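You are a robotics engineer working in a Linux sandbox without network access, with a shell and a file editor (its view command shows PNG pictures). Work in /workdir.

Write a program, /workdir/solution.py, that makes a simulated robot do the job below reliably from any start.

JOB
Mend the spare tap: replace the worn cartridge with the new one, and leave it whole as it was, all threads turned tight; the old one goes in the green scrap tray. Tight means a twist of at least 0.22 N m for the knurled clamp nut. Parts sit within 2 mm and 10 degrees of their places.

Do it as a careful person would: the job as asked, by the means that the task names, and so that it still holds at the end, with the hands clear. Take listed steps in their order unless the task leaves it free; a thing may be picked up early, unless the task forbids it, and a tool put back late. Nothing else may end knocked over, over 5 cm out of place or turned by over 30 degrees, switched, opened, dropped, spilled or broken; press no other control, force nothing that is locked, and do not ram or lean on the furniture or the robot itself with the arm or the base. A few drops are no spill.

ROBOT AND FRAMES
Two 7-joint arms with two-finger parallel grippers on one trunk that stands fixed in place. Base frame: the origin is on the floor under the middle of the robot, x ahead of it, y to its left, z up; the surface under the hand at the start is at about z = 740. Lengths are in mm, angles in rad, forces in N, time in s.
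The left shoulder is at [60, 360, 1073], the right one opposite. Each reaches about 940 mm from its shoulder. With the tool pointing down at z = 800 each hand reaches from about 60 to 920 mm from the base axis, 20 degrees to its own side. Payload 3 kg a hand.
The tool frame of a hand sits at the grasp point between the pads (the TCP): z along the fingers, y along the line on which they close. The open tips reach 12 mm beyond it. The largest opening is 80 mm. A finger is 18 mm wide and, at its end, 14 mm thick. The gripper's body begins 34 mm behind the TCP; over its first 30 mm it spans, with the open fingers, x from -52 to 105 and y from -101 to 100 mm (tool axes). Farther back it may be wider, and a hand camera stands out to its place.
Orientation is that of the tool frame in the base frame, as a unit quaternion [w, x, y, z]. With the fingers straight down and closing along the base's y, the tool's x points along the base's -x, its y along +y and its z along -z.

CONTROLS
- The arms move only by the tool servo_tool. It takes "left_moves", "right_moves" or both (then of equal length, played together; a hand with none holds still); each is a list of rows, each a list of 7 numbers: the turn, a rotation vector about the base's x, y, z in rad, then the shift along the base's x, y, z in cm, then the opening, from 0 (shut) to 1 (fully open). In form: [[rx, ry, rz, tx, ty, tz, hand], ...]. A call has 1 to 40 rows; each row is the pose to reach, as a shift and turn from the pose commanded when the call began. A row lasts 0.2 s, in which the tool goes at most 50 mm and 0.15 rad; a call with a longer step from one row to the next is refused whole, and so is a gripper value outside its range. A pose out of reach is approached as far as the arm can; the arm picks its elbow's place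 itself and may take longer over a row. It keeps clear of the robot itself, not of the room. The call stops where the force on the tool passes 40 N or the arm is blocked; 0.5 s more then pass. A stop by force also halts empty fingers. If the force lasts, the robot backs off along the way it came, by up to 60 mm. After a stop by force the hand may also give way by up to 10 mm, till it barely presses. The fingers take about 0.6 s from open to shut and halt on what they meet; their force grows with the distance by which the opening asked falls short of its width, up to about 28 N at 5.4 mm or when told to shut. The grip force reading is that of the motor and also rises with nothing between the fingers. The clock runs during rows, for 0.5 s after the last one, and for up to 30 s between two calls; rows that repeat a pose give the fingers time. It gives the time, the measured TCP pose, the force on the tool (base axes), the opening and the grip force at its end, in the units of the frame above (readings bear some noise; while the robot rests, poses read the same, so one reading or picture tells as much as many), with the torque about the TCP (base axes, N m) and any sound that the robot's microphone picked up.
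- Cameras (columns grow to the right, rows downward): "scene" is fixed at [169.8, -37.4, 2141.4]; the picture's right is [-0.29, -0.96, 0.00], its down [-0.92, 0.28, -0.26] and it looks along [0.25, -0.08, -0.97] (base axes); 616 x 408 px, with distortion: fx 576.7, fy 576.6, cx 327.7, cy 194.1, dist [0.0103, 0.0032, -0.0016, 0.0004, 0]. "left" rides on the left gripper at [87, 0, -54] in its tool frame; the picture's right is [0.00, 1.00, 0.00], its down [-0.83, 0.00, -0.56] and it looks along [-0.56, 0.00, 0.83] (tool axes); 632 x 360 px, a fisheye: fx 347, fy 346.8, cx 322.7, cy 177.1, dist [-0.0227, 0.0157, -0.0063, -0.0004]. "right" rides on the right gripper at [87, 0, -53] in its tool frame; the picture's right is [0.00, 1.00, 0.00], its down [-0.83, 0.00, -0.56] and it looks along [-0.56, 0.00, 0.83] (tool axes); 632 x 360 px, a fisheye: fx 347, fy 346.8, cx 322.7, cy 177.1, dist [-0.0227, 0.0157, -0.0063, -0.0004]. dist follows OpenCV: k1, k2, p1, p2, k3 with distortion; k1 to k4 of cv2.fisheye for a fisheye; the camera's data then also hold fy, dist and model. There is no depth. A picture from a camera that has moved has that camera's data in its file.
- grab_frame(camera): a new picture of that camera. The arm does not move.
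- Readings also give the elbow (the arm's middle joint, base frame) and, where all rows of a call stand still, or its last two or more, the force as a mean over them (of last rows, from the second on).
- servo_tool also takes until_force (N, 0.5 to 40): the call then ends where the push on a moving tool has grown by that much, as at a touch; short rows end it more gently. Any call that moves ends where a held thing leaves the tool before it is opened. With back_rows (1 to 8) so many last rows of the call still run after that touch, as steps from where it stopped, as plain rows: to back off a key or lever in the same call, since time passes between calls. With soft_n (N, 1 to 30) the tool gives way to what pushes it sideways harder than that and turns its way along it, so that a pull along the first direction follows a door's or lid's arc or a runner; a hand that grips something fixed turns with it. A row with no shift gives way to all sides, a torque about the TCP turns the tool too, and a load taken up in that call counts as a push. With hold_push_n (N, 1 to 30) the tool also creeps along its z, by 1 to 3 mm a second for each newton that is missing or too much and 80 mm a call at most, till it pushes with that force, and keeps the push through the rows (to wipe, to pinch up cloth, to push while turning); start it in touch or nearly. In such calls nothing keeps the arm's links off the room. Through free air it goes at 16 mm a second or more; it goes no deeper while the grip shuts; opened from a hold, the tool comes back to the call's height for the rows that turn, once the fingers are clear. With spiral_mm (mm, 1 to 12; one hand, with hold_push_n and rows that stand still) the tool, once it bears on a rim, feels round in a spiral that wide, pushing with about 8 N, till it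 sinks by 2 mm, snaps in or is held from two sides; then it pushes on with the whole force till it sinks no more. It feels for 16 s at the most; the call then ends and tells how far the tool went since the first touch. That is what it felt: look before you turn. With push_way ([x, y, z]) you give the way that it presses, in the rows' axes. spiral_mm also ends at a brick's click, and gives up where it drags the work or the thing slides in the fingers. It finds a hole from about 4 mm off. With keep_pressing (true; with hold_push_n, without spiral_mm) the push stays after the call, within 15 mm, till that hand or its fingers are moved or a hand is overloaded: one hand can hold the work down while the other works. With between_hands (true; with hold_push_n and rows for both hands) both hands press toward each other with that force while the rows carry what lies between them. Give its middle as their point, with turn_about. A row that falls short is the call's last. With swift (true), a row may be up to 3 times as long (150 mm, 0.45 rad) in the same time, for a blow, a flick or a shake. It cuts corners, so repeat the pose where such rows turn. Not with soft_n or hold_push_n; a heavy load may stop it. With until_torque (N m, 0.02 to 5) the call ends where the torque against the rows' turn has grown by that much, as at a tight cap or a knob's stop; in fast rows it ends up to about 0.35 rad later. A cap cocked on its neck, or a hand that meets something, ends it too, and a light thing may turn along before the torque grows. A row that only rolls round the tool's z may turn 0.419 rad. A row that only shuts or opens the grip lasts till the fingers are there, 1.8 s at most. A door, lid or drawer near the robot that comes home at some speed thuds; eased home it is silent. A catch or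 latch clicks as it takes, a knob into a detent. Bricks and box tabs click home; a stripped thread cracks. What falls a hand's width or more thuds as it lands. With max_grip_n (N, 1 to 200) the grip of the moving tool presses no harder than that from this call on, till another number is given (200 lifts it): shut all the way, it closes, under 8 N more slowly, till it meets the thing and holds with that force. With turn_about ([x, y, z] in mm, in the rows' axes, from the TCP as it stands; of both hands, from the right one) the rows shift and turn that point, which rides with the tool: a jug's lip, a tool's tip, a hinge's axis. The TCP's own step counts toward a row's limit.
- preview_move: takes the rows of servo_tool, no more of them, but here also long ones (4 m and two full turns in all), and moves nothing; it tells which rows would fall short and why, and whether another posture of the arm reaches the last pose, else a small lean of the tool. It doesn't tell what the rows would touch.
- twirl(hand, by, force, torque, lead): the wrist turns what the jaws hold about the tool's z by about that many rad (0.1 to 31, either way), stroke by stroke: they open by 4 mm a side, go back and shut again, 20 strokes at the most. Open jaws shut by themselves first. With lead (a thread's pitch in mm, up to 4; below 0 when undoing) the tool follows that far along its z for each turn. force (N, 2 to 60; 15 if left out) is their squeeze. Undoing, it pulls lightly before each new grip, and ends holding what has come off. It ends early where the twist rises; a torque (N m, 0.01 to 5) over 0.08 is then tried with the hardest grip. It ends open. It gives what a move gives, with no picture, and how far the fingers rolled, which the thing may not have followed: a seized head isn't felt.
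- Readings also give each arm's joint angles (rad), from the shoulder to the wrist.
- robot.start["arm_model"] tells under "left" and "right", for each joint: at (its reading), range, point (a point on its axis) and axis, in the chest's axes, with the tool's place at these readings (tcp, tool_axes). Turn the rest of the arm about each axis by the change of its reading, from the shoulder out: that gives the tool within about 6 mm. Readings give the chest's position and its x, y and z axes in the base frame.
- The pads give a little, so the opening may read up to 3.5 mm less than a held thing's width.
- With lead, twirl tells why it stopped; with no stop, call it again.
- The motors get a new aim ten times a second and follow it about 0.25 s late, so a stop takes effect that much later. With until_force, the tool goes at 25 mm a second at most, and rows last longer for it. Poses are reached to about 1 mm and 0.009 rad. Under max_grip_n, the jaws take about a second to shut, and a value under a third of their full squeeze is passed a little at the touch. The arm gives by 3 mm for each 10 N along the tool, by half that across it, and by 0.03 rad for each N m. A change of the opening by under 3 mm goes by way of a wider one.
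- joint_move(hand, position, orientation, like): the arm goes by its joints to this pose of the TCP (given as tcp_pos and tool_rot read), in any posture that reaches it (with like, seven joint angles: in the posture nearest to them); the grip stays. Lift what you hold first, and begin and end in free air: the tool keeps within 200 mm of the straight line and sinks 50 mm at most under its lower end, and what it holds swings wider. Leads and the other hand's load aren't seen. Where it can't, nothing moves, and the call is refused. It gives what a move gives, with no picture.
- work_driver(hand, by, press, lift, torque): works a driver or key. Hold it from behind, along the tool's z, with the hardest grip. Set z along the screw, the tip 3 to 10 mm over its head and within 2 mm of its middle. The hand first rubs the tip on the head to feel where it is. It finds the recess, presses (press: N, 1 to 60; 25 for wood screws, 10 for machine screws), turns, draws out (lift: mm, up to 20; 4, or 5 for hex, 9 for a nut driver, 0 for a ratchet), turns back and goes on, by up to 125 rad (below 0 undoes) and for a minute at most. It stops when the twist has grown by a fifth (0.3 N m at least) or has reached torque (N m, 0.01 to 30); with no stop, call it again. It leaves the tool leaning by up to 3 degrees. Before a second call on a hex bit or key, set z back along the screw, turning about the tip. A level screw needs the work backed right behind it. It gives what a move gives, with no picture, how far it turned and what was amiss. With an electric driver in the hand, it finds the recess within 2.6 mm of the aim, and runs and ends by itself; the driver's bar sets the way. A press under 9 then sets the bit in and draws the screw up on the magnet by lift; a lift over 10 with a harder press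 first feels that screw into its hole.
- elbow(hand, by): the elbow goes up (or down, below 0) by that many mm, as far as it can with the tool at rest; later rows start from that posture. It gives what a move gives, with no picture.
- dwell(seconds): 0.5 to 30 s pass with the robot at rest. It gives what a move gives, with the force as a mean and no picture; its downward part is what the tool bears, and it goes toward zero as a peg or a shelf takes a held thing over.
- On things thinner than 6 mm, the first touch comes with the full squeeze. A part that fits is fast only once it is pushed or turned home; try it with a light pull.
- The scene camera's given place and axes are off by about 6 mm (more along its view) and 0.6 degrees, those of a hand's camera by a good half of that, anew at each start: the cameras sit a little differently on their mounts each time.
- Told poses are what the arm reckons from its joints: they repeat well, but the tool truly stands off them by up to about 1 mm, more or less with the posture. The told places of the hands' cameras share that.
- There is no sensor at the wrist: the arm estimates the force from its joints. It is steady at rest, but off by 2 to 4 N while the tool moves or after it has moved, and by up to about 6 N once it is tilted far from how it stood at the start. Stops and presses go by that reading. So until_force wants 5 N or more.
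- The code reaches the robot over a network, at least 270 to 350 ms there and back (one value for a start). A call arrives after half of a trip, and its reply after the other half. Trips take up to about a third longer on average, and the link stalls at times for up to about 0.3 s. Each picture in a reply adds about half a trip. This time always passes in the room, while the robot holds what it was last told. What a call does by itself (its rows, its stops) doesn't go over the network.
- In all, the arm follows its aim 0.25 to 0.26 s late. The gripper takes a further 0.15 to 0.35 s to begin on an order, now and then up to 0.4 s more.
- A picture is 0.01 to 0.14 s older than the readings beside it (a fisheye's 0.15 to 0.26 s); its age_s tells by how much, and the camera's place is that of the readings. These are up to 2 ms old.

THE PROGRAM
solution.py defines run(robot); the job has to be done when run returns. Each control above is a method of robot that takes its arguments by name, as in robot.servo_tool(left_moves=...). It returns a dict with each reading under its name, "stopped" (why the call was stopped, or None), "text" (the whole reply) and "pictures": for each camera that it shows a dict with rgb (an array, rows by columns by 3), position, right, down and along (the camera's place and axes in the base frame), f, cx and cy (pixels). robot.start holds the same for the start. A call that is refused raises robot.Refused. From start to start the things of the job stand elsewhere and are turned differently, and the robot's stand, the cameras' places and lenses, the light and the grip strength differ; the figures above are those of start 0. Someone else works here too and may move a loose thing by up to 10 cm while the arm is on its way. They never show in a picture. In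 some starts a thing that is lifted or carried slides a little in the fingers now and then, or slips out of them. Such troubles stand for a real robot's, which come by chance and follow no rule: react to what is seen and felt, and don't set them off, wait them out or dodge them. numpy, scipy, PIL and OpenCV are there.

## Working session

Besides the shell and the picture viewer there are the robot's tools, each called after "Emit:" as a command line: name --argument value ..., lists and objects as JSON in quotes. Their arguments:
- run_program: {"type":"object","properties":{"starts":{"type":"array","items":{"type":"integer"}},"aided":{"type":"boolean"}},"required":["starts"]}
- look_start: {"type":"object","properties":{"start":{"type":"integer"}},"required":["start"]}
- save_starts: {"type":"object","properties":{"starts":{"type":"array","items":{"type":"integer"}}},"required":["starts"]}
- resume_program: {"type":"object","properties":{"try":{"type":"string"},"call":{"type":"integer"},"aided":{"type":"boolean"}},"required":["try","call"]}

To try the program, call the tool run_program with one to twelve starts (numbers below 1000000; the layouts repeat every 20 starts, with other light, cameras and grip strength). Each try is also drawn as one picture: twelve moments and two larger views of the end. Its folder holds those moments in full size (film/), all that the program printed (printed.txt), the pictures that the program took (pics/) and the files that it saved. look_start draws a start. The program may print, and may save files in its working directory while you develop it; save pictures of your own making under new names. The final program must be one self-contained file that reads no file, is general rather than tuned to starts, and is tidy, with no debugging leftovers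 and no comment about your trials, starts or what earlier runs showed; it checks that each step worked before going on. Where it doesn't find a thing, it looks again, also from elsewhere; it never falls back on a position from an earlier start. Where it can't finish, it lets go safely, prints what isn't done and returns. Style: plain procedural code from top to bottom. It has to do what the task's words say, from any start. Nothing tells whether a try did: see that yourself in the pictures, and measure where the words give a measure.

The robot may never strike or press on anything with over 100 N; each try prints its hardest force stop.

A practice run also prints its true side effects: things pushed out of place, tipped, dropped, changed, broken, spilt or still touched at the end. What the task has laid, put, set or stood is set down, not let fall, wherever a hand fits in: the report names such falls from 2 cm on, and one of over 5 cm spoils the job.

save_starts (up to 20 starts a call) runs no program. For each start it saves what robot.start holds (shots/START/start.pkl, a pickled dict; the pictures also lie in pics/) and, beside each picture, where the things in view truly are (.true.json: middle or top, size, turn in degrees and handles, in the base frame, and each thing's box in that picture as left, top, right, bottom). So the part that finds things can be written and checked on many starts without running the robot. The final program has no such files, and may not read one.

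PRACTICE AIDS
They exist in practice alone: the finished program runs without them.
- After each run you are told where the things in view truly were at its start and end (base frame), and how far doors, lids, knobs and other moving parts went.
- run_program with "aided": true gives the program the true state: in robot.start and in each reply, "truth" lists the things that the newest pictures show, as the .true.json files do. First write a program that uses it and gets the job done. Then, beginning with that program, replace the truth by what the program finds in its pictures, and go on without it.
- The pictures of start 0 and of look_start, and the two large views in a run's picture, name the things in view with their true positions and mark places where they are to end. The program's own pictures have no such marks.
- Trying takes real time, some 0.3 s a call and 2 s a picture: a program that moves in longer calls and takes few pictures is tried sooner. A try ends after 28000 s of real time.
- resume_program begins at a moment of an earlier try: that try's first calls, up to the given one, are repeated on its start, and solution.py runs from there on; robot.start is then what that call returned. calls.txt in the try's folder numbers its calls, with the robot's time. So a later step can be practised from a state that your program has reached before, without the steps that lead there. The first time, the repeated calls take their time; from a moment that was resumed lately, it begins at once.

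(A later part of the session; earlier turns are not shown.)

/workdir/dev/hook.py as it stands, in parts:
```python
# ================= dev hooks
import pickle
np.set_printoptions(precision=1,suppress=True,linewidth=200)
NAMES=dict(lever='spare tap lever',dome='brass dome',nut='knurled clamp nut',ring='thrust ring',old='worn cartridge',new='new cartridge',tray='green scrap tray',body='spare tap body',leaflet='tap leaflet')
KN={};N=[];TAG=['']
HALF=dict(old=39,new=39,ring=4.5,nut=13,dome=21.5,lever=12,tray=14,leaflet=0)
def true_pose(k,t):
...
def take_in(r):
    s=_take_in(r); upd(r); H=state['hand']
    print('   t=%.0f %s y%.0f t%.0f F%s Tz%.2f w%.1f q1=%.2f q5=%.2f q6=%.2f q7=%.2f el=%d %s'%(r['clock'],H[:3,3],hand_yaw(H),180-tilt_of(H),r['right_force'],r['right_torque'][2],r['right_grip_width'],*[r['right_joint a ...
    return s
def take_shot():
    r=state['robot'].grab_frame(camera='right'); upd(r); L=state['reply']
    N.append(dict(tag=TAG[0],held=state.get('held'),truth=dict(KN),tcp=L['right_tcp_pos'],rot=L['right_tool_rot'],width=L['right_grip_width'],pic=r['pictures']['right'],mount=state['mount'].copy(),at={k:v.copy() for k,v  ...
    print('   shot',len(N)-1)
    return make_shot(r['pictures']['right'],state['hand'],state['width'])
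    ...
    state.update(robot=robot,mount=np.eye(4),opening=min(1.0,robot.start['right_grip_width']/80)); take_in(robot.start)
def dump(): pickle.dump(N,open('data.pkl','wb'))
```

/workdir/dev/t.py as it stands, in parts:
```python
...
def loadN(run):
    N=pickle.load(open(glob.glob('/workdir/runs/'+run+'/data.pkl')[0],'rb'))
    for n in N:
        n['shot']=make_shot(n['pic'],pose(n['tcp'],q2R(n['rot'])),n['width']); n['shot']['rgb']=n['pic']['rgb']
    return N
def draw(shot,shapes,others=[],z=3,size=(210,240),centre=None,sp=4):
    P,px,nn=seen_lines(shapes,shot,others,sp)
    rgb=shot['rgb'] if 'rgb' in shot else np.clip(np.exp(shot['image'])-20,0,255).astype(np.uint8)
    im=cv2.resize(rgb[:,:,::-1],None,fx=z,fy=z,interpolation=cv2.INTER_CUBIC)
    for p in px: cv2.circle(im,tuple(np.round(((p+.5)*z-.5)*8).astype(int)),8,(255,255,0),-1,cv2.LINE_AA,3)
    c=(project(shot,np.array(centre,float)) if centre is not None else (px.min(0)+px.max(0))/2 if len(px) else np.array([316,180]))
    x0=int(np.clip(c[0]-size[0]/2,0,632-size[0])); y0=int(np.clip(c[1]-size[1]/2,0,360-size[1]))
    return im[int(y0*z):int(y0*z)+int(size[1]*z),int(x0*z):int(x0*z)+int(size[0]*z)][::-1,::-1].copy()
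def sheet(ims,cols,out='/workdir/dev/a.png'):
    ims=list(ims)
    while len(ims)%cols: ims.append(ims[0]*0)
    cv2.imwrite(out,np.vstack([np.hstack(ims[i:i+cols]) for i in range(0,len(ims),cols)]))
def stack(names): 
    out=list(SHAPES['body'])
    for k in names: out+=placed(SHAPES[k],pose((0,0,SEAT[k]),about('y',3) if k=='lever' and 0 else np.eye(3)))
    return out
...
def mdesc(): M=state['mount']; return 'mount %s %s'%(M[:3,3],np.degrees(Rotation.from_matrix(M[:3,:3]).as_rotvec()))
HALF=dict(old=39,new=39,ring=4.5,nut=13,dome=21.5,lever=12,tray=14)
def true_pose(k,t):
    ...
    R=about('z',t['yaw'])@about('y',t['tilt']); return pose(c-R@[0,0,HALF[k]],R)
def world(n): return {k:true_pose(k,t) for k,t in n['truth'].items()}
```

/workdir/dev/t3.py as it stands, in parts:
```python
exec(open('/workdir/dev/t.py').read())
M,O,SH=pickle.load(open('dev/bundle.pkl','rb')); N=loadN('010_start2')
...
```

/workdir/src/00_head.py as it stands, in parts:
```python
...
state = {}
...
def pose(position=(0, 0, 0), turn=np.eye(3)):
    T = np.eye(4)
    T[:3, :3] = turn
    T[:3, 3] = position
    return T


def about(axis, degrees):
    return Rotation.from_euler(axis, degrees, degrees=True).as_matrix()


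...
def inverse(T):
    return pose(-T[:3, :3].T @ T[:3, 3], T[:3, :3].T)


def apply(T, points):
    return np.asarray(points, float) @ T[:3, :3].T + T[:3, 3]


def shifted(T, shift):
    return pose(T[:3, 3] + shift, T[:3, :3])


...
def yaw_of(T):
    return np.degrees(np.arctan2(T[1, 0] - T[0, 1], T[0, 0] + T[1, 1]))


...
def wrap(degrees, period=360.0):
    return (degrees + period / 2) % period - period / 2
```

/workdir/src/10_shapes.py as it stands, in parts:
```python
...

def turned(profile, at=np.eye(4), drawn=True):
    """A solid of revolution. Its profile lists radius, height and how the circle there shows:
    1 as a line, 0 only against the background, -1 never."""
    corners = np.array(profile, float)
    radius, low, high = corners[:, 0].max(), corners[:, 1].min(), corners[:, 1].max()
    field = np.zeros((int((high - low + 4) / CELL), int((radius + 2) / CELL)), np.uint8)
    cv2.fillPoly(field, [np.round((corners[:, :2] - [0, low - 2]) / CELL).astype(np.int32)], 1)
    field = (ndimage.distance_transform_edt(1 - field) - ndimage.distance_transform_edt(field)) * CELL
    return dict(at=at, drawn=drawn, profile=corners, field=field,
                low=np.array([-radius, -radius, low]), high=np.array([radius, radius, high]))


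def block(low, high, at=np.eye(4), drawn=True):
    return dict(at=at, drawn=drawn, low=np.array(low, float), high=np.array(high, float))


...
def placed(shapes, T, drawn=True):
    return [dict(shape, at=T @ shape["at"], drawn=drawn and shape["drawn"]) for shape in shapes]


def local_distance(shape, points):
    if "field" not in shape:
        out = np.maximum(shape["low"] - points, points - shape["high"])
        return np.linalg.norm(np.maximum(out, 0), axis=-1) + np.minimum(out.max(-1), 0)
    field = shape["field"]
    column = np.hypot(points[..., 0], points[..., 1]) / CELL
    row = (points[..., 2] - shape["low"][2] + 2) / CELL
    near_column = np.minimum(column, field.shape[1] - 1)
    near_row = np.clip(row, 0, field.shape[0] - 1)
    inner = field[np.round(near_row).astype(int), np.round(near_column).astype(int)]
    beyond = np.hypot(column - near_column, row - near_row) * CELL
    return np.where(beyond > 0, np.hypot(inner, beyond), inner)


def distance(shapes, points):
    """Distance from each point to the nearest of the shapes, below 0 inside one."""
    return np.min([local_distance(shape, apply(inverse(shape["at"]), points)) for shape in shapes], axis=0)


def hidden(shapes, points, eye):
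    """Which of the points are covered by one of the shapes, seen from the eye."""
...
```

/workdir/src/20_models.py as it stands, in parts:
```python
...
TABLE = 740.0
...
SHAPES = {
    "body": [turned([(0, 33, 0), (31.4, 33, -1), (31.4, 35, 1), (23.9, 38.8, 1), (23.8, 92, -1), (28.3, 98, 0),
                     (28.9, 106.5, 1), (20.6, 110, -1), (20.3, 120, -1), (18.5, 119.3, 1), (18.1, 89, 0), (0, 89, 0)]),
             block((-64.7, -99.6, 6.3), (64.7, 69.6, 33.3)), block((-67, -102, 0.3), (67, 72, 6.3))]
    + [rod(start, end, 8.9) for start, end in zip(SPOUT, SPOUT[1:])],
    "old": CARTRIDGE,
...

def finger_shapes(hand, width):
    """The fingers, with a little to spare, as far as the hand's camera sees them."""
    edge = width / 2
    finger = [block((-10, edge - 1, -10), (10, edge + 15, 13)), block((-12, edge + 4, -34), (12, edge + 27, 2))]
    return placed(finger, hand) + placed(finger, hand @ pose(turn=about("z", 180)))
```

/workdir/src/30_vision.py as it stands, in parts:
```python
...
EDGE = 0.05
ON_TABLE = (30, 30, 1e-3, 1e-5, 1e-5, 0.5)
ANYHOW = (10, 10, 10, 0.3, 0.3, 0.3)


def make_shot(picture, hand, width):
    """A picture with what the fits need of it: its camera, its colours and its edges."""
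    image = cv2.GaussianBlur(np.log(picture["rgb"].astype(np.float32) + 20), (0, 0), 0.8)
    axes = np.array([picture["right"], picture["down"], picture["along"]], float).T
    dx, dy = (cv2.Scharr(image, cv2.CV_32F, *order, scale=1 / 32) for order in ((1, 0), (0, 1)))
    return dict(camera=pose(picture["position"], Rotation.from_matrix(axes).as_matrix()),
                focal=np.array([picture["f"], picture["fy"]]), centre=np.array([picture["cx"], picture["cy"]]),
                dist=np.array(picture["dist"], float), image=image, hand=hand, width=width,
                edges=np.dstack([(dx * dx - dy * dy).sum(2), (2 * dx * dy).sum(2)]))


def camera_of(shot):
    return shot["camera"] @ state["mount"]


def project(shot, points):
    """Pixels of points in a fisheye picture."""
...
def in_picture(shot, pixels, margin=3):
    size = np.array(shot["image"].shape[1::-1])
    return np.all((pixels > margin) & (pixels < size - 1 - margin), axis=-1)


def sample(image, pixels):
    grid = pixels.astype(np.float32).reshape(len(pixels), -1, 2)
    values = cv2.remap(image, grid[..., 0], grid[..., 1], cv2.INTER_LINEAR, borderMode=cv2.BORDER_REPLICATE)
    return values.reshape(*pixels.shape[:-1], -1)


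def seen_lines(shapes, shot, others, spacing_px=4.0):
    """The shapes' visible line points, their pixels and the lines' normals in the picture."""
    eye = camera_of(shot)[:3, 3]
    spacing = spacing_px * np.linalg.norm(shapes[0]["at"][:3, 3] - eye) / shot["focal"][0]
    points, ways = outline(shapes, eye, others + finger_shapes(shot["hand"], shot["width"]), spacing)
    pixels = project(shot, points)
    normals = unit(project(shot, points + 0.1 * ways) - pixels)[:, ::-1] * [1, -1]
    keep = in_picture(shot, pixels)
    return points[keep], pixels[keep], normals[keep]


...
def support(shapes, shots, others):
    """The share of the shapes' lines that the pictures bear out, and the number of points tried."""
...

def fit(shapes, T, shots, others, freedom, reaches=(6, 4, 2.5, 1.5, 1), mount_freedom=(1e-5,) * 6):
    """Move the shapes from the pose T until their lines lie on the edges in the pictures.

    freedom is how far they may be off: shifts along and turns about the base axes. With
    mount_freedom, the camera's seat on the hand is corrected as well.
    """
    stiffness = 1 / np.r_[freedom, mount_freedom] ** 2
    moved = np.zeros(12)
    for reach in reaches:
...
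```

```bash
cd /workdir && python3 - <<'E'
s=open('dev/hook.py').read()
s=s.replace("import pickle\n","import pickle\nLOG=[]\ndef log(*a): LOG.append(' '.join(str(x) for x in a))\n").replace("    print('   t=","    log('   t=").replace("    print('   shot'","    log('   shot'")
s=s.replace("def dump(): pickle.dump(N,open('data.pkl','wb'))","def dump(): pickle.dump(N,open('data.pkl','wb')); open('log.txt','w').write('\\n'.join(LOG)+'\\n')")
open('dev/hook.py','w').write(s)
s=open('dev/t.py').read()
s=s.replace("tray=14)","tray=14,leaflet=0)").replace("for k,t in n['truth'].items()}","for k,t in n['truth'].items() if k!='leaflet'}")
open('dev/t.py','w').write(s)
E
cat >> src/20_models.py <<'E'
def circles(*places):
    angle = np.arange(10) * np.pi / 5
    return np.concatenate([np.c_[r * np.cos(angle), r * np.sin(angle), angle * 0 + z] for r, z in places])


BRASS_DOME = circles((28.8, 8), (28.7, 22), (26, 33.6), (18, 40.6), (26, 8), (26, 20))
BARREL = circles((17.2, 19), (17.2, 28), (12.1, 41))
COLOURED = {
    "body": {"brass": circles((23.9, 52), (23.9, 75), (28.7, 102))},
    "old": {"brown": BARREL},
    "new": {"blue": BARREL},
    "ring": {"red": circles((15, 8.8), (15, 0.2), (17.2, 4.5))},
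    "nut": {"grey": circles((16, 25.6), (21, 25.5))},
    "dome": {"brass": BRASS_DOME},
    "lever": {"grey": apply(SHAPES["lever"][1]["at"], circles((7, 40), (7.7, 52), (8.5, 64))),
              "brass": circles((12.9, 10))},
    "tray": {"green": circles((20, 4), (48, 4))},
}


E
cat > dev/t4.py <<'E'
exec(open('/workdir/dev/t.py').read())
runs=['012_start%d'%i for i in range(20,30)]+['010_start1','010_start2','010_start3','010_start16']; M={}
def col(sh,px):
    c=np.log(np.maximum(np.exp(sample(sh['image'],px))-20,0)+4); return np.c_[c[:,1],c[:,0]-c[:,1],c[:,2]-c[:,1]]
ALL={}
for r in runs:
    N=loadN(r); state['mount']=np.eye(4); T=world(N[2])['body']
    S=stack(['old','ring','nut','dome'])+placed(SHAPES['lever'],pose((0,0,150.6),about('y',-3)))
    T=fit(S,T,[n['shot'] for n in N[:6]],[],(5,5,1e-3,1e-5,1e-5,.1),reaches=(10,10,8,6,4,3,2,1.5,1),mount_freedom=(4,4,4,.005,.005,.005))
    M[r]=state['mount']; g=T[:3,3]+np.array([(x,y,0) for x in range(-120,100,10) for y in range(-300,-170,10)])
    wood=np.median(col(N[0]['shot'],project(N[0]['shot'],g)),0)
    print(r,T[:2,3]-world(N[2])['body'][:2,3],'%.1f'%yaw_of(T),mdesc(),'sup %.2f'%support(placed(S,T),[n['shot'] for n in N[:6]],[])[0],'wood',wood)
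    for n in N:
        W=world(n); al=[s for k in W for s in placed(SHAPES[k],W[k])]+finger_shapes(n['shot']['hand'],n['width']); sh=n['shot']
        for k,c,P in [(k,c,apply(W[k],P)) for k in W for c,P in COLOURED[k].items()]+[('table','wood',g),('board','wood',apply(W['body'],circles((50,33.4),(58,33.4)))),('floor','',g*[0,1,1]+[T[0,3]-200,100,0]),('wall','',g*[1,0,1]+[0,T[1,3]-390,0])]:
            px=project(sh,P); ok=in_picture(sh,px)&~hidden(al,P,camera_of(sh)[:3,3])
            if ok.any(): ALL.setdefault((k,c),{}).setdefault(r,[]).extend(col(sh,px[ok])-wood)
pickle.dump(M,open('dev/mounts.pkl','wb'))
for k,v in ALL.items():
    a=np.concatenate([np.array(x) for x in v.values()]); m=np.array([np.median(x,0) for x in v.values()])
    print(k,len(a),'p10/50/90 L',np.percentile(a[:,0],[10,50,90]),'u',np.percentile(a[:,1],[10,50,90]),'v',np.percentile(a[:,2],[10,50,90]),'| med range u',m[:,1].min().round(2),m[:,1].max().round(2),'v',m[:,2].min().round(2),m[:,2].max().round(2))
E
python3 dev/t4.py
```

```text
012_start20 [-0.01 -0.33] -0.2 mount [ 0.63 -1.47 -3.92] [-0.02  0.04  0.01] sup 0.59 wood [ 5.02  0.23 -0.38]
012_start21 [-0.09  0.01] -0.1 mount [ 3.54 -1.29 -3.3 ] [-0.14  0.02 -0.39] sup 0.58 wood [ 5.12  0.26 -0.43]
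012_start22 [0.44 0.14] -0.0 mount [-3.93  1.45  2.73] [-0.29  0.06  0.04] sup 0.58 wood [ 5.07  0.2  -0.38]
012_start23 [ 0.52 -0.15] -0.1 mount [-1.87  4.81 -5.79] [-0.07  0.05  0.04] sup 0.64 wood [ 5.02  0.24 -0.39]
012_start24 [-0.18  0.3 ] -0.0 mount [2.63 2.25 3.83] [0.34 0.18 0.05] sup 0.61 wood [ 4.9  0.3 -0.4]
012_start25 [-0.25 -0.24] -0.1 mount [-1.87 -2.86 -6.95] [-0.24  0.08  0.  ] sup 0.56 wood [ 5.    0.21 -0.35]
012_start26 [-0.18  0.23] -0.0 mount [ 0.01 -0.32  0.3 ] [-0.27  0.24 -0.11] sup 0.60 wood [ 4.68  0.25 -0.45]
012_start27 [-0.05 -0.19] -0.1 mount [-1.34 -1.42 12.21] [-0.21  0.11 -0.25] sup 0.61 wood [ 5.03  0.2  -0.35]
012_start28 [-0.23  0.41] -0.1 mount [-1.3   0.02 -4.47] [-0.45  0.59  0.13] sup 0.58 wood [ 4.88  0.3  -0.38]
012_start29 [-0.05  0.2 ] 0.1 mount [ 0.09 -0.89 -6.66] [-0.12  0.12 -0.17] sup 0.56 wood [ 4.95  0.21 -0.32]
010_start1 [ 0.2  -0.16] 0.1 mount [-2.27  2.41 -2.74] [-0.14  0.05  0.11] sup 0.58 wood [ 5.07  0.21 -0.42]
010_start2 [-0.02 -0.43] 0.1 mount [-4.35 -1.44  6.53] [-0.07 -0.08  0.11] sup 0.57 wood [ 5.11  0.28 -0.43]
010_start3 [0.   0.51] 0.1 mount [ 2.72 -3.57  1.29] [-0.23 -0.03 -0.05] sup 0.59 wood [ 5.19  0.22 -0.33]
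010_start16 [-0.17  0.25] 0.1 mount [1.67 3.3  2.76] [-0.29  0.22  0.11] sup 0.56 wood [ 5.05  0.26 -0.44]
('new', 'blue') 2137 p10/50/90 L [-1.17 -0.81 -0.33] u [-0.67 -0.36 -0.1 ] v [0.41 0.78 1.  ] | med range u -0.43 -0.21 v 0.61 0.85
('lever', 'grey') 2921 p10/50/90 L [-0.52  0.06  0.4 ] u [-0.22 -0.15 -0.  ] v [0.07 0.29 0.36] | med range u -0.18 -0.13 v 0.26 0.34
('lever', 'brass') 719 p10/50/90 L [-0.79 -0.52 -0.22] u [0.08 0.21 0.31] v [-0.73 -0.46 -0.16] | med range u 0.2 0.24 v -0.52 -0.38
('dome', 'brass') 3614 p10/50/90 L [-0.78 -0.4  -0.07] u [0.01 0.12 0.25] v [-0.5  -0.25 -0.04] | med range u 0.1 0.13 v -0.27 -0.24
('body', 'brass') 2115 p10/50/90 L [-1.01 -0.74 -0.41] u [0.12 0.24 0.32] v [-0.71 -0.43 -0.17] | med range u 0.21 0.25 v -0.48 -0.33
('table', 'wood') 35971 p10/50/90 L [-0.38 -0.05  0.07] u [-0.02  0.    0.04] v [-0.03 -0.01  0.01] | med range u -0.01 0.01 v -0.02 -0.0
('board', 'wood') 2424 p10/50/90 L [-0.69 -0.34 -0.09] u [0.01 0.04 0.08] v [-0.02  0.02  0.08] | med range u 0.02 0.05 v 0.0 0.03
('floor', '') 16962 p10/50/90 L [-0.92 -0.45 -0.16] u [-0.1  -0.07 -0.01] v [0.15 0.26 0.31] | med range u -0.09 -0.04 v 0.23 0.29
('wall', '') 24739 p10/50/90 L [-0.37 -0.23 -0.04] u [-0.08 -0.05 -0.04] v [0.25 0.27 0.28] | med range u -0.07 -0.04 v 0.26 0.28
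('tray', 'green') 2528 p10/50/90 L [-0.6  -0.18  0.02] u [-0.81 -0.67 -0.44] v [0.02 0.09 0.25] | med range u -0.8 -0.51 v 0.03 0.2
('nut', 'grey') 815 p10/50/90 L [-0.39 -0.2  -0.05] u [-0.17 -0.13 -0.1 ] v [0.3  0.32 0.34] | med range u -0.13 0.16 v -0.12 0.33
('old', 'brown') 864 p10/50/90 L [-1.64 -1.19 -0.6 ] u [-0.3   0.01  0.2 ] v [-0.17 -0.05  0.12] | med range u -0.0 0.05 v -0.05 0.17
('ring', 'red') 524 p10/50/90 L [-1.75 -1.3  -0.77] u [0.55 0.8  0.98] v [0.01 0.19 0.26] | med range u 0.79 0.82 v 0.17 0.19
```

```bash
cd /workdir && python3 - <<'E'
s=open('src/10_shapes.py').read()
s=s.replace('''    return dict(at=at, drawn=drawn, profile=corners, field=field,
                low=np.array([-radius, -radius, low]), high=np.array([radius, radius, high]))


def block(low, high, at=np.eye(4), drawn=True):
    return dict(at=at, drawn=drawn, low=np.array(low, float), high=np.array(high, float))
''','''    skin = [circle(*(start + share * (end - start)), spacing)
            for start, end in zip(corners[:, :2], np.roll(corners[:, :2], -1, axis=0)) if start[0] or end[0]
            for share in np.arange(0, 1, spacing / (np.linalg.norm(end - start) + 1e-6))]
    return dict(at=at, drawn=drawn, profile=corners, field=field, skin=np.concatenate(skin),
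                low=np.array([-radius, -radius, low]), high=np.array([radius, radius, high]))


def block(low, high, at=np.eye(4), drawn=True, spacing=9.0):
    low, high = np.array(low, float), np.array(high, float)
    grid = lattice(*(np.linspace(a, b, int((b - a) / spacing) + 2) for a, b in zip(low, high)))
    return dict(at=at, drawn=drawn, low=low, high=high, skin=grid[((grid == low) | (grid == high)).any(1)])
''')
s=s.replace('''def turned(profile, at=np.eye(4), drawn=True):''','''def lattice(*axes):
    return np.stack(np.meshgrid(*axes, indexing="ij"), axis=-1).reshape(-1, len(axes)).astype(float)


def circle(radius, height, spacing=9.0):
    angle = np.linspace(0, 2 * np.pi, max(12, int(2 * np.pi * radius / spacing)), endpoint=False)
    return np.c_[radius * np.cos(angle), radius * np.sin(angle), angle * 0 + height]


def turned(profile, at=np.eye(4), drawn=True, spacing=9.0):''')
s=s.replace('''def local_distance(''','''def skin_of(shapes):
    return np.concatenate([apply(shape["at"], shape["skin"]) for shape in shapes])


def local_distance(''')
open('src/10_shapes.py','w').write(s)
s=open('src/20_models.py').read()
a=s.index('def finger_shapes')
s=s[:a].rstrip()+'''
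SEAT = {name: pose((0, 0, height), about("y", lean)) for name, height, lean in (
    ("old", 89, 0), ("new", 89, 0), ("ring", 123, 0), ("nut", 110, 0), ("dome", 107, 0), ("lever", 150.6, -3))}

# Spots of known colour on each thing, and the colours' bounds: the logarithms of brightness, of
# red over green and of blue over green, each taken against the wood of the bench.
BARREL = [circle(17.2, 19), circle(17.2, 28), circle(12.1, 41)]
SPOTS = {name: (colour, np.concatenate(circles)) for name, colour, circles in (
    ("body", "brass", [circle(23.9, 52), circle(23.9, 75), circle(28.7, 102)]),
    ("old", "brown", BARREL),
    ("new", "blue", BARREL),
    ("ring", "red", [circle(15, 8.8), circle(15, 0.2), circle(17.2, 4.5)]),
    ("nut", "grey", [circle(16, 25.6), circle(21, 25.5)]),
    ("dome", "brass", [circle(28.8, 8), circle(28.7, 22), circle(26, 33.6), circle(18, 40.6), circle(26, 8)]),
    ("lever", "grey", [apply(SHAPES["lever"][1]["at"], circle(*place)) for place in ((7, 40), (7.7, 52), (8.5, 64))]),
    ("tray", "green", [circle(20, 4), circle(48, 4)]))}
COLOURS = {"wood": ((-1.2, -0.17, -0.06), (0.8, 0.07, 0.09)), "brass": ((-2.0, 0.05, -1.5), (0.5, 0.5, -0.15)),
           "brown": ((-2.2, -0.1, -0.2), (-0.9, 0.3, 0.2)), "blue": ((-2.5, -1.5, 0.5), (0.3, -0.12, 2.0)),
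           "red": ((-2.8, 0.5, -0.05), (0.0, 2.0, 0.45)), "grey": ((-0.8, -0.25, 0.25), (0.8, -0.11, 0.42)),
           "green": ((-2.0, -1.5, -0.15), (0.4, -0.38, 0.35))}

FINGER = [block((-9, 0, -10), (9, 14, 12), spacing=6), block((-11, 6, -34), (11, 26, -2))]


def finger_shapes(hand, width):
    return [shape for angle in (0, 180) for shape in
            placed(FINGER, hand @ pose(turn=about("z", angle)) @ pose((0, width / 2, 0)))]


'''
open('src/20_models.py','w').write(s)
s=open('src/30_vision.py').read()
s=s.replace('''ON_TABLE = (30, 30, 1e-3, 1e-5, 1e-5, 0.5)
ANYHOW = (10, 10, 10, 0.3, 0.3, 0.3)
''','''STANDING = (30, 30, 1e-3, 1e-5, 1e-5, 0.3)
ANYHOW = (10, 10, 10, 0.2, 0.2, 0.2)
''')
s=s.replace('''    return dict(camera=''','''    red, green, blue = np.log(np.maximum(np.exp(image) - 16, 4)).transpose(2, 0, 1)
    return dict(camera=''').replace('''image=image, hand=hand, width=width,
''','''fingers=finger_shapes(hand, width),
                tints=np.dstack([green, red - green, blue - green]),
''').replace('shot["image"].shape','shot["tints"].shape').replace('finger_shapes(shot["hand"], shot["width"])','shot["fingers"]')
s=s.replace('''    grid = pixels.astype(np.float32).reshape(len(pixels), -1, 2)
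    values = cv2.remap(image, grid[..., 0], grid[..., 1], cv2.INTER_LINEAR, borderMode=cv2.BORDER_REPLICATE)
    return values.reshape(*pixels.shape[:-1], -1)
''','''    rows, columns = pixels[..., 1].ravel(), pixels[..., 0].ravel()
    layers = [ndimage.map_coordinates(layer, [rows, columns], order=1, mode="nearest")
              for layer in np.atleast_3d(image).transpose(2, 0, 1)]
    return np.stack(layers, axis=-1).reshape(*pixels.shape[:-1], *image.shape[2:])
''')
s=s.replace('''def fit(shapes, T, shots, others, freedom, reaches=(6, 4, 2.5, 1.5, 1), mount_freedom=(1e-5,) * 6):''','''def likeness(tints, colour):
    low, high = np.array(COLOURS[colour]) + state["wood"]
    beyond = np.maximum(np.maximum(low - tints, tints - high), 0) / (0.15, 0.04, 0.04)
    return np.exp(-0.5 * (beyond ** 2).sum(-1))


def colour_match(name, T, shots, others):
    """The share of a thing's visible spots that have its colour; a half if none can be seen."""
    colour, spots = SPOTS[name]
    spots = apply(T, spots)
    matches = [[0.5, 0.5]]
    for shot in shots:
        pixels = project(shot, spots)
        covers = placed(SHAPES[name], T) + others + shot["fingers"]
        seen = in_picture(shot, pixels) & ~hidden(covers, spots, camera_of(shot)[:3, 3])
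        matches.append(likeness(sample(shot["tints"], pixels[seen]), colour))
    return np.concatenate(matches).mean()


def fit(shapes, T, shots, others, freedom, reaches=(6, 4, 2.5, 1.5, 1), mount_freedom=(1e-5,) * 6):''')
open('src/30_vision.py','w').write(s)
s=open('dev/t.py').read()
s=s.replace("pose((0,0,SEAT[k]),about('y',3) if k=='lever' and 0 else np.eye(3))","SEAT[k]").replace("rgb=shot['rgb'] if 'rgb' in shot else np.clip(np.exp(shot['image'])-20,0,255).astype(np.uint8)","rgb=shot['rgb']")
open('dev/t.py','w').write(s)
E
cat > src/40_search.py <<'E'
# ---------------------------------------------------------------- finding things in pictures

SURE = 0.42
MAP_CELL = 4.0
MAP_CORNER = np.array([150.0, -850.0])
MAP_SIZE = (250, 320)


def tap_shapes():
    """The body with all that sits on it, in the body's own frame."""
    return SHAPES["body"] + [shape for name in state["stack"] for shape in placed(SHAPES[name], SEAT[name])]


def shapes_of(name):
    return tap_shapes() if name == "body" else SHAPES[name]


def pose_of(name):
    if name == state["held"]:
        return state["hand"] @ state["grasp"]
    if name in state["stack"]:
        return state["at"]["body"] @ SEAT[name]
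    return state["at"][name]


def scene(*without):
    """The shapes of all things whose places are known, but for those named."""
    names = [name for name in [*state["at"], state["held"]] if name and name not in without]
    return [shape for name in names for shape in placed(shapes_of(name), pose_of(name))]


def floor_at(point):
    """Height of what a thing would stand on there: the tap's board, the tray or the bench."""
    for name, index in (("body", 1), ("tray", 0)):
        if name in state["at"]:
            plate = SHAPES[name][index]
            local = apply(inverse(state["at"][name]), point)[:2]
            if np.all((local > plate["low"][:2]) & (local < plate["high"][:2])):
                return TABLE + plate["high"][2]
    return TABLE


def quality(name, T, shots):
    """How well the pictures show the thing at this pose, from 0 to 1."""
    others = scene(name)
    share, count = support(placed(shapes_of(name), T), shots, others)
    return share * (0.55 + 0.45 * colour_match(name, T, shots, others)) * min(1.0, count / 30)


def cover_mask(shot, shapes):
    mask = np.zeros(shot["tints"].shape[:2], np.uint8)
    for shape in shapes:
        cv2.fillConvexPoly(mask, cv2.convexHull(np.round(project(shot, skin_of([shape]))).astype(np.int32)), 1)
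    return cv2.dilate(mask, np.ones((5, 5), np.uint8)) > 0


def colour_seeds(name, shots, heights, count):
    """Places that have the thing's colour in the pictures, the likeliest first."""
    colour, spots = SPOTS[name]
    size = 0.5 * np.linalg.norm(spots - spots.mean(0), axis=1).mean()
    axes = np.arange(280, 950, 6.0), np.arange(-700, 300, 6.0), TABLE + np.array(heights, float)
    places = lattice(*axes)
    known = [shape for shape in scene(name) if "field" in shape]
    votes, views = np.zeros(len(places)), np.zeros(len(places))
    for shot in shots:
        match = likeness(shot["tints"], colour)
        match = np.where(cover_mask(shot, known), np.minimum(match, 0.2), match)
        blur = size * shot["focal"][0] / (camera_of(shot)[2, 3] - TABLE)
        blobs = cv2.GaussianBlur(match, (0, 0), blur) - 0.8 * cv2.GaussianBlur(match, (0, 0), 3 * blur)
        pixels = project(shot, places)
        seen = in_picture(shot, pixels)
        seen[seen] = sample(cover_mask(shot, shot["fingers"]).astype(np.float32), pixels[seen]) < 0.5
        votes[seen] += np.sqrt(np.maximum(sample(blobs, pixels[seen]), 0))
        views += seen
    votes /= views + 0.5
    seeds = []
    while len(seeds) < count and votes.max() > 0.08:
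        seeds.append(places[np.argmax(votes)])
        votes[np.linalg.norm(places - seeds[-1], axis=1) < 20 + 2 * size] = 0
    return seeds


def attitudes(name, kind):
    """Orientations to try: "standing", "resting" in any way that is stable, or "leaning" anyhow."""
    yaws = np.arange(0, 360, 15)
    if name == "lever":
        rolls = {"standing": [0], "resting": [0, 90, -90, 130, -130, 180], "leaning": [0, 90, -90, 180]}[kind]
        slopes = [-50, -20, 20, 50] if kind == "leaning" else [0]
        return [about("xyz", (roll, slope, yaw)) for roll in rolls for slope in slopes for yaw in yaws]
    upright = [about("z", yaw) for yaw in {"body": yaws, "tray": yaws[:6], "old": yaws[:6:2],
                                           "new": yaws[:6:2]}.get(name, [0])]
    tilts = {"standing": [], "resting": [90, 180], "leaning": [15, 30, 48, 68, 90, 112, 135, 158, 180]}[kind]
    return upright + [about("yz", (tilt, yaw)) for tilt in tilts
                      for yaw in np.linspace(0, 360, 1 + int(23 * np.sin(np.radians(tilt))), endpoint=False)]


def edge_maps(shot):
    """For eight directions, how near each pixel is to an edge that runs that way."""
    if "maps" not in shot:
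        doubled = np.arange(8) * np.pi / 4
        across = shot["edges"] @ np.array([np.cos(doubled), np.sin(doubled)], np.float32)
        power = np.maximum(3 * across - 2 * np.linalg.norm(shot["edges"], axis=2, keepdims=True), 0)
        maps = ndimage.gaussian_filter(np.sqrt(power / (power + EDGE ** 2)), (1, 1, 0))
        maps = ndimage.maximum_filter(maps, (3, 3, 1))
        shot["maps"] = maps - 0.5 * maps.mean(2, keepdims=True)
    return shot["maps"]


def rough_match(shapes, T, shifts, shots, others):
    """How well the lines meet edges when the shapes are moved from T by each of the shifts."""
    total, count = np.zeros(len(shifts)), 8
    for shot in shots:
        points, pixels, normals = seen_lines(placed(shapes, T), shot, others, 7.0)
        if len(points):
            maps = edge_maps(shot)
            way = np.round(np.arctan2(normals[:, 1], normals[:, 0]) / np.pi * 8).astype(int) % 8
            slide = project(shot, points.mean(0) + shifts) - project(shot, points.mean(0))
            spots = np.clip(np.round(pixels + slide[:, None]).astype(int), 0, np.array(maps.shape[1::-1]) - 1)
            total += maps[spots[..., 1], spots[..., 0], way].sum(1)
            count += len(points)
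    return total / count


def search(name, shots, seeds, kind):
    """The best pose of a thing near any of the seeds, and its quality."""
    shapes, others = shapes_of(name), scene(name)
    skin, middle = skin_of(shapes), SPOTS[name][1].mean(0)
    span = np.arange(-18, 19, 3.0 if kind == "leaning" else 2.0)
    shifts = lattice(span, span, span if kind == "leaning" else [0])
    guesses = []
    for seed in seeds:
        for turn in attitudes(name, kind):
            T = pose(seed - turn @ middle, turn)
            if kind != "leaning":
                T[2, 3] = (TABLE if name in ("body", "tray") else floor_at(seed)) - (skin @ turn[2]).min()
            scores = rough_match(shapes, T, shifts, shots, others if kind == "leaning" else [])
            guesses.append((scores.max(), shifted(T, shifts[scores.argmax()])))
    guesses.sort(key=lambda guess: -guess[0] * (1 + colour_match(name, guess[1], shots[:1], [])))
    best = (0.0, None)
    for _, T in guesses[:3 if kind == "standing" else 10]:
        T = fit(shapes, T, shots, others, STANDING if kind == "standing" else ANYHOW, (4, 3, 2, 1.5, 1))
        depth = max(TABLE - apply(T, skin)[:, 2].min(), -distance(others, apply(T, skin)).min() if others else 0)
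        score = quality(name, T, shots) - 0.03 * max(0.0, depth - 3)
        if score > best[0]:
            best = (score, T)
    return best


def learn_wood(shots):
    """The bench's colour under this light: the commonest strong tint in reach of the hand."""
    places = lattice(np.arange(400, 760, 6.0), np.arange(-400, 100, 6.0), [TABLE])
    tints = np.concatenate([sample(shot["tints"], pixels[in_picture(shot, pixels)])
                            for shot in shots for pixels in [project(shot, places)]])
    state["wood"] = np.median(tints[tints[:, 2] < np.percentile(tints[:, 2], 70)], axis=0)


def map_bench(shots):
    """Chart where the bench is bare, and where something tall (the leaflet, a wall) bounds it."""
    cells = lattice(*(np.arange(n) for n in MAP_SIZE)) * MAP_CELL + MAP_CORNER
    places = np.c_[cells, np.full(len(cells), TABLE)]
    wood, views, shaded = (np.zeros(len(places)) for _ in range(3))
    for shot in shots:
        pixels = project(shot, places)
        inside = in_picture(shot, pixels) & (sample(cover_mask(shot, shot["fingers"]) * 1.0, pixels) < 0.5)
        covered = sample(cover_mask(shot, scene()) * 1.0, pixels) > 0.5
        wood += (inside & ~covered) * likeness(sample(shot["tints"], pixels), "wood")
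        views += inside & ~covered
        shaded += inside & covered
    bare = np.where(views > 0, wood > 0.55 * views, shaded > 0) | (distance(scene(), places) < 10)
    bare = ndimage.binary_opening(ndimage.median_filter(bare.reshape(MAP_SIZE), 3), iterations=3)
    tap_row, tap_column = np.round((state["at"]["body"][:2, 3] - MAP_CORNER) / MAP_CELL).astype(int)
    patches = ndimage.label(bare)[0]
    bare = patches == patches[tap_row, tap_column]
    bench = ndimage.binary_fill_holes(ndimage.binary_closing(np.pad(bare, 12), iterations=10))[12:-12, 12:-12]
    tall = ~bench
    tall[:tap_row - 15] = tall[tap_row - 15]
    for key, blocked in (("to_clutter", bench & ~bare), ("to_edge", ~bench), ("to_tall", tall)):
        state[key] = (ndimage.distance_transform_edt(~blocked) - 0.5) * MAP_CELL


def on_map(key, points):
    return sample(state[key], ((points[..., :2] - MAP_CORNER) / MAP_CELL)[..., ::-1])


E
cat > dev/t5.py <<'E'
exec(open('/workdir/dev/t.py').read())
runs=['012_start%d'%i for i in range(20,30)]+['010_start1','010_start2','010_start3','010_start16']; ims=[]
for r in runs:
    N=loadN(r); W=world(N[5]); sh=[n['shot'] for n in N[:6]]; t=time.time()
    state.update(mount=np.eye(4),at={},stack=['old','ring','nut','dome','lever'],held=None)
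    learn_wood(sh[:2])
    q,T=search('body',sh[:1],colour_seeds('body',sh[:1],[100],3),'standing'); out='%s tap q%.2f %s'%(r[4:],q,T[:2,3]-W['body'][:2,3])
    for k in (2,3,6): T=fit(tap_shapes(),T,sh[:k],[],STANDING,(10,8,6,4,3,2,1.5,1),(4,4,6,.006,.006,.006))
    state['at']['body']=T; out+=' -> q%.2f %s %.1f'%(quality('body',T,sh),T[:2,3]-W['body'][:2,3],yaw_of(T))
    for k,h in (('tray',4),('new',28)):
        q,T=search(k,sh[:2],colour_seeds(k,sh[:2],[h],4),'standing'); state['at'][k]=T
        out+=' | %s q%.2f %s %.0f'%(k,q,T[:2,3]-W[k][:2,3],wrap(yaw_of(T)-yaw_of(W[k]),90))
    map_bench(sh); print(out,'%.1fs'%(time.time()-t))
    im=np.dstack([(state['to_tall']<0)*255,(state['to_edge']>0)*120,(state['to_clutter']<0)*255]).astype(np.uint8)
    for p in skin_of(scene()): im[tuple(np.round((p[:2]-MAP_CORNER)/4).astype(int))]=255
    t=N[5]['truth'].get('leaflet')
    if t:
        R=about('z',t['yaw']+90)
        for y in range(-210,211,4): im[tuple(np.round((np.array(t['centre'])+R@[-53,y,0]-[*MAP_CORNER,0])[:2]/4).astype(int))]=(0,255,255)
    ims.append(im[::-1,::-1])
sheet(ims,5)
E
python3 dev/t5.py
```

```text
start20 tap q0.50 [ 1.58 -1.98] -> q0.56 [-0.02 -0.33] -0.2 | tray q0.48 [-2.25 -1.16] -0 | new q0.54 [-0.01 -0.13] -2 3.3s
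start21 tap q0.50 [ 1.19 -3.88] -> q0.55 [-0.09  0.  ] -0.0 | tray q0.43 [-0.28 -1.16] 0 | new q0.57 [ 0.15 -0.13] -0 3.3s
start22 tap q0.45 [-3.37  4.04] -> q0.54 [0.44 0.14] -0.0 | tray q0.42 [-0.58 -0.45] 0 | new q0.56 [-0.06  0.22] 7 3.2s
start23 tap q0.45 [-5.54 -0.48] -> q0.61 [ 0.51 -0.15] -0.1 | tray q0.52 [-1.42 -0.61] 0 | new q0.60 [ 0.15 -0.94] -1 3.2s
start24 tap q0.53 [-0.14 -2.5 ] -> q0.57 [-0.19  0.3 ] -0.0 | tray q0.49 [-1.96 -0.36] -1 | new q0.60 [-0.98 -0.36] 13 3.2s
start25 tap q0.45 [ 2.3  -0.03] -> q0.53 [-0.26 -0.25] -0.0 | tray q0.36 [-1.8  -1.91] 1 | new q0.53 [ 0.25 -0.38] -11 3.3s
start26 tap q0.54 [-1.68 -1.62] -> q0.57 [-0.19  0.23] -0.0 | tray q0.43 [-2.55 -0.87] 0 | new q0.59 [-0.45  0.42] 7 3.3s
start27 tap q0.40 [-1.69  2.14] -> q0.58 [-0.05 -0.19] -0.1 | tray q0.46 [-1.12 -0.7 ] -0 | new q0.63 [ 0.25 -0.28] -4 3.2s
start28 tap q0.45 [-3.15 -2.19] -> q0.55 [-0.24  0.41] -0.0 | tray q0.40 [-1.21 -0.81] 0 | new q0.57 [-0.59 -0.12] 7 3.1s
start29 tap q0.41 [ 0.37 -1.75] -> q0.52 [-0.06  0.2 ] 0.1 | tray q0.42 [-2.05 -0.05] -1 | new q0.48 [-0.56 -0.15] -8 3.2s
start1 tap q0.48 [-2.63  0.81] -> q0.55 [ 0.2  -0.17] 0.1 | tray q0.44 [ 0.49 -2.26] -0 | new q0.55 [ 0.54 -0.9 ] 0 3.2s
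start2 tap q0.43 [0.8  4.86] -> q0.53 [-0.02 -0.44] 0.1 | tray q0.36 [-1.22 -1.91] 0 | new q0.52 [-0.92 -0.08] -1 3.1s
start3 tap q0.52 [ 2.17 -2.13] -> q0.55 [-0.    0.51] 0.1 | tray q0.51 [ 1.17 -0.32] 0 | new q0.59 [-0.46  0.53] 2 3.0s
start16 tap q0.48 [-5.8  -3.04] -> q0.53 [-0.16  0.25] 0.1 | tray q0.39 [ 0.04 -0.23] 0 | new q0.58 [-0.65  0.28] -0 3.0s
```

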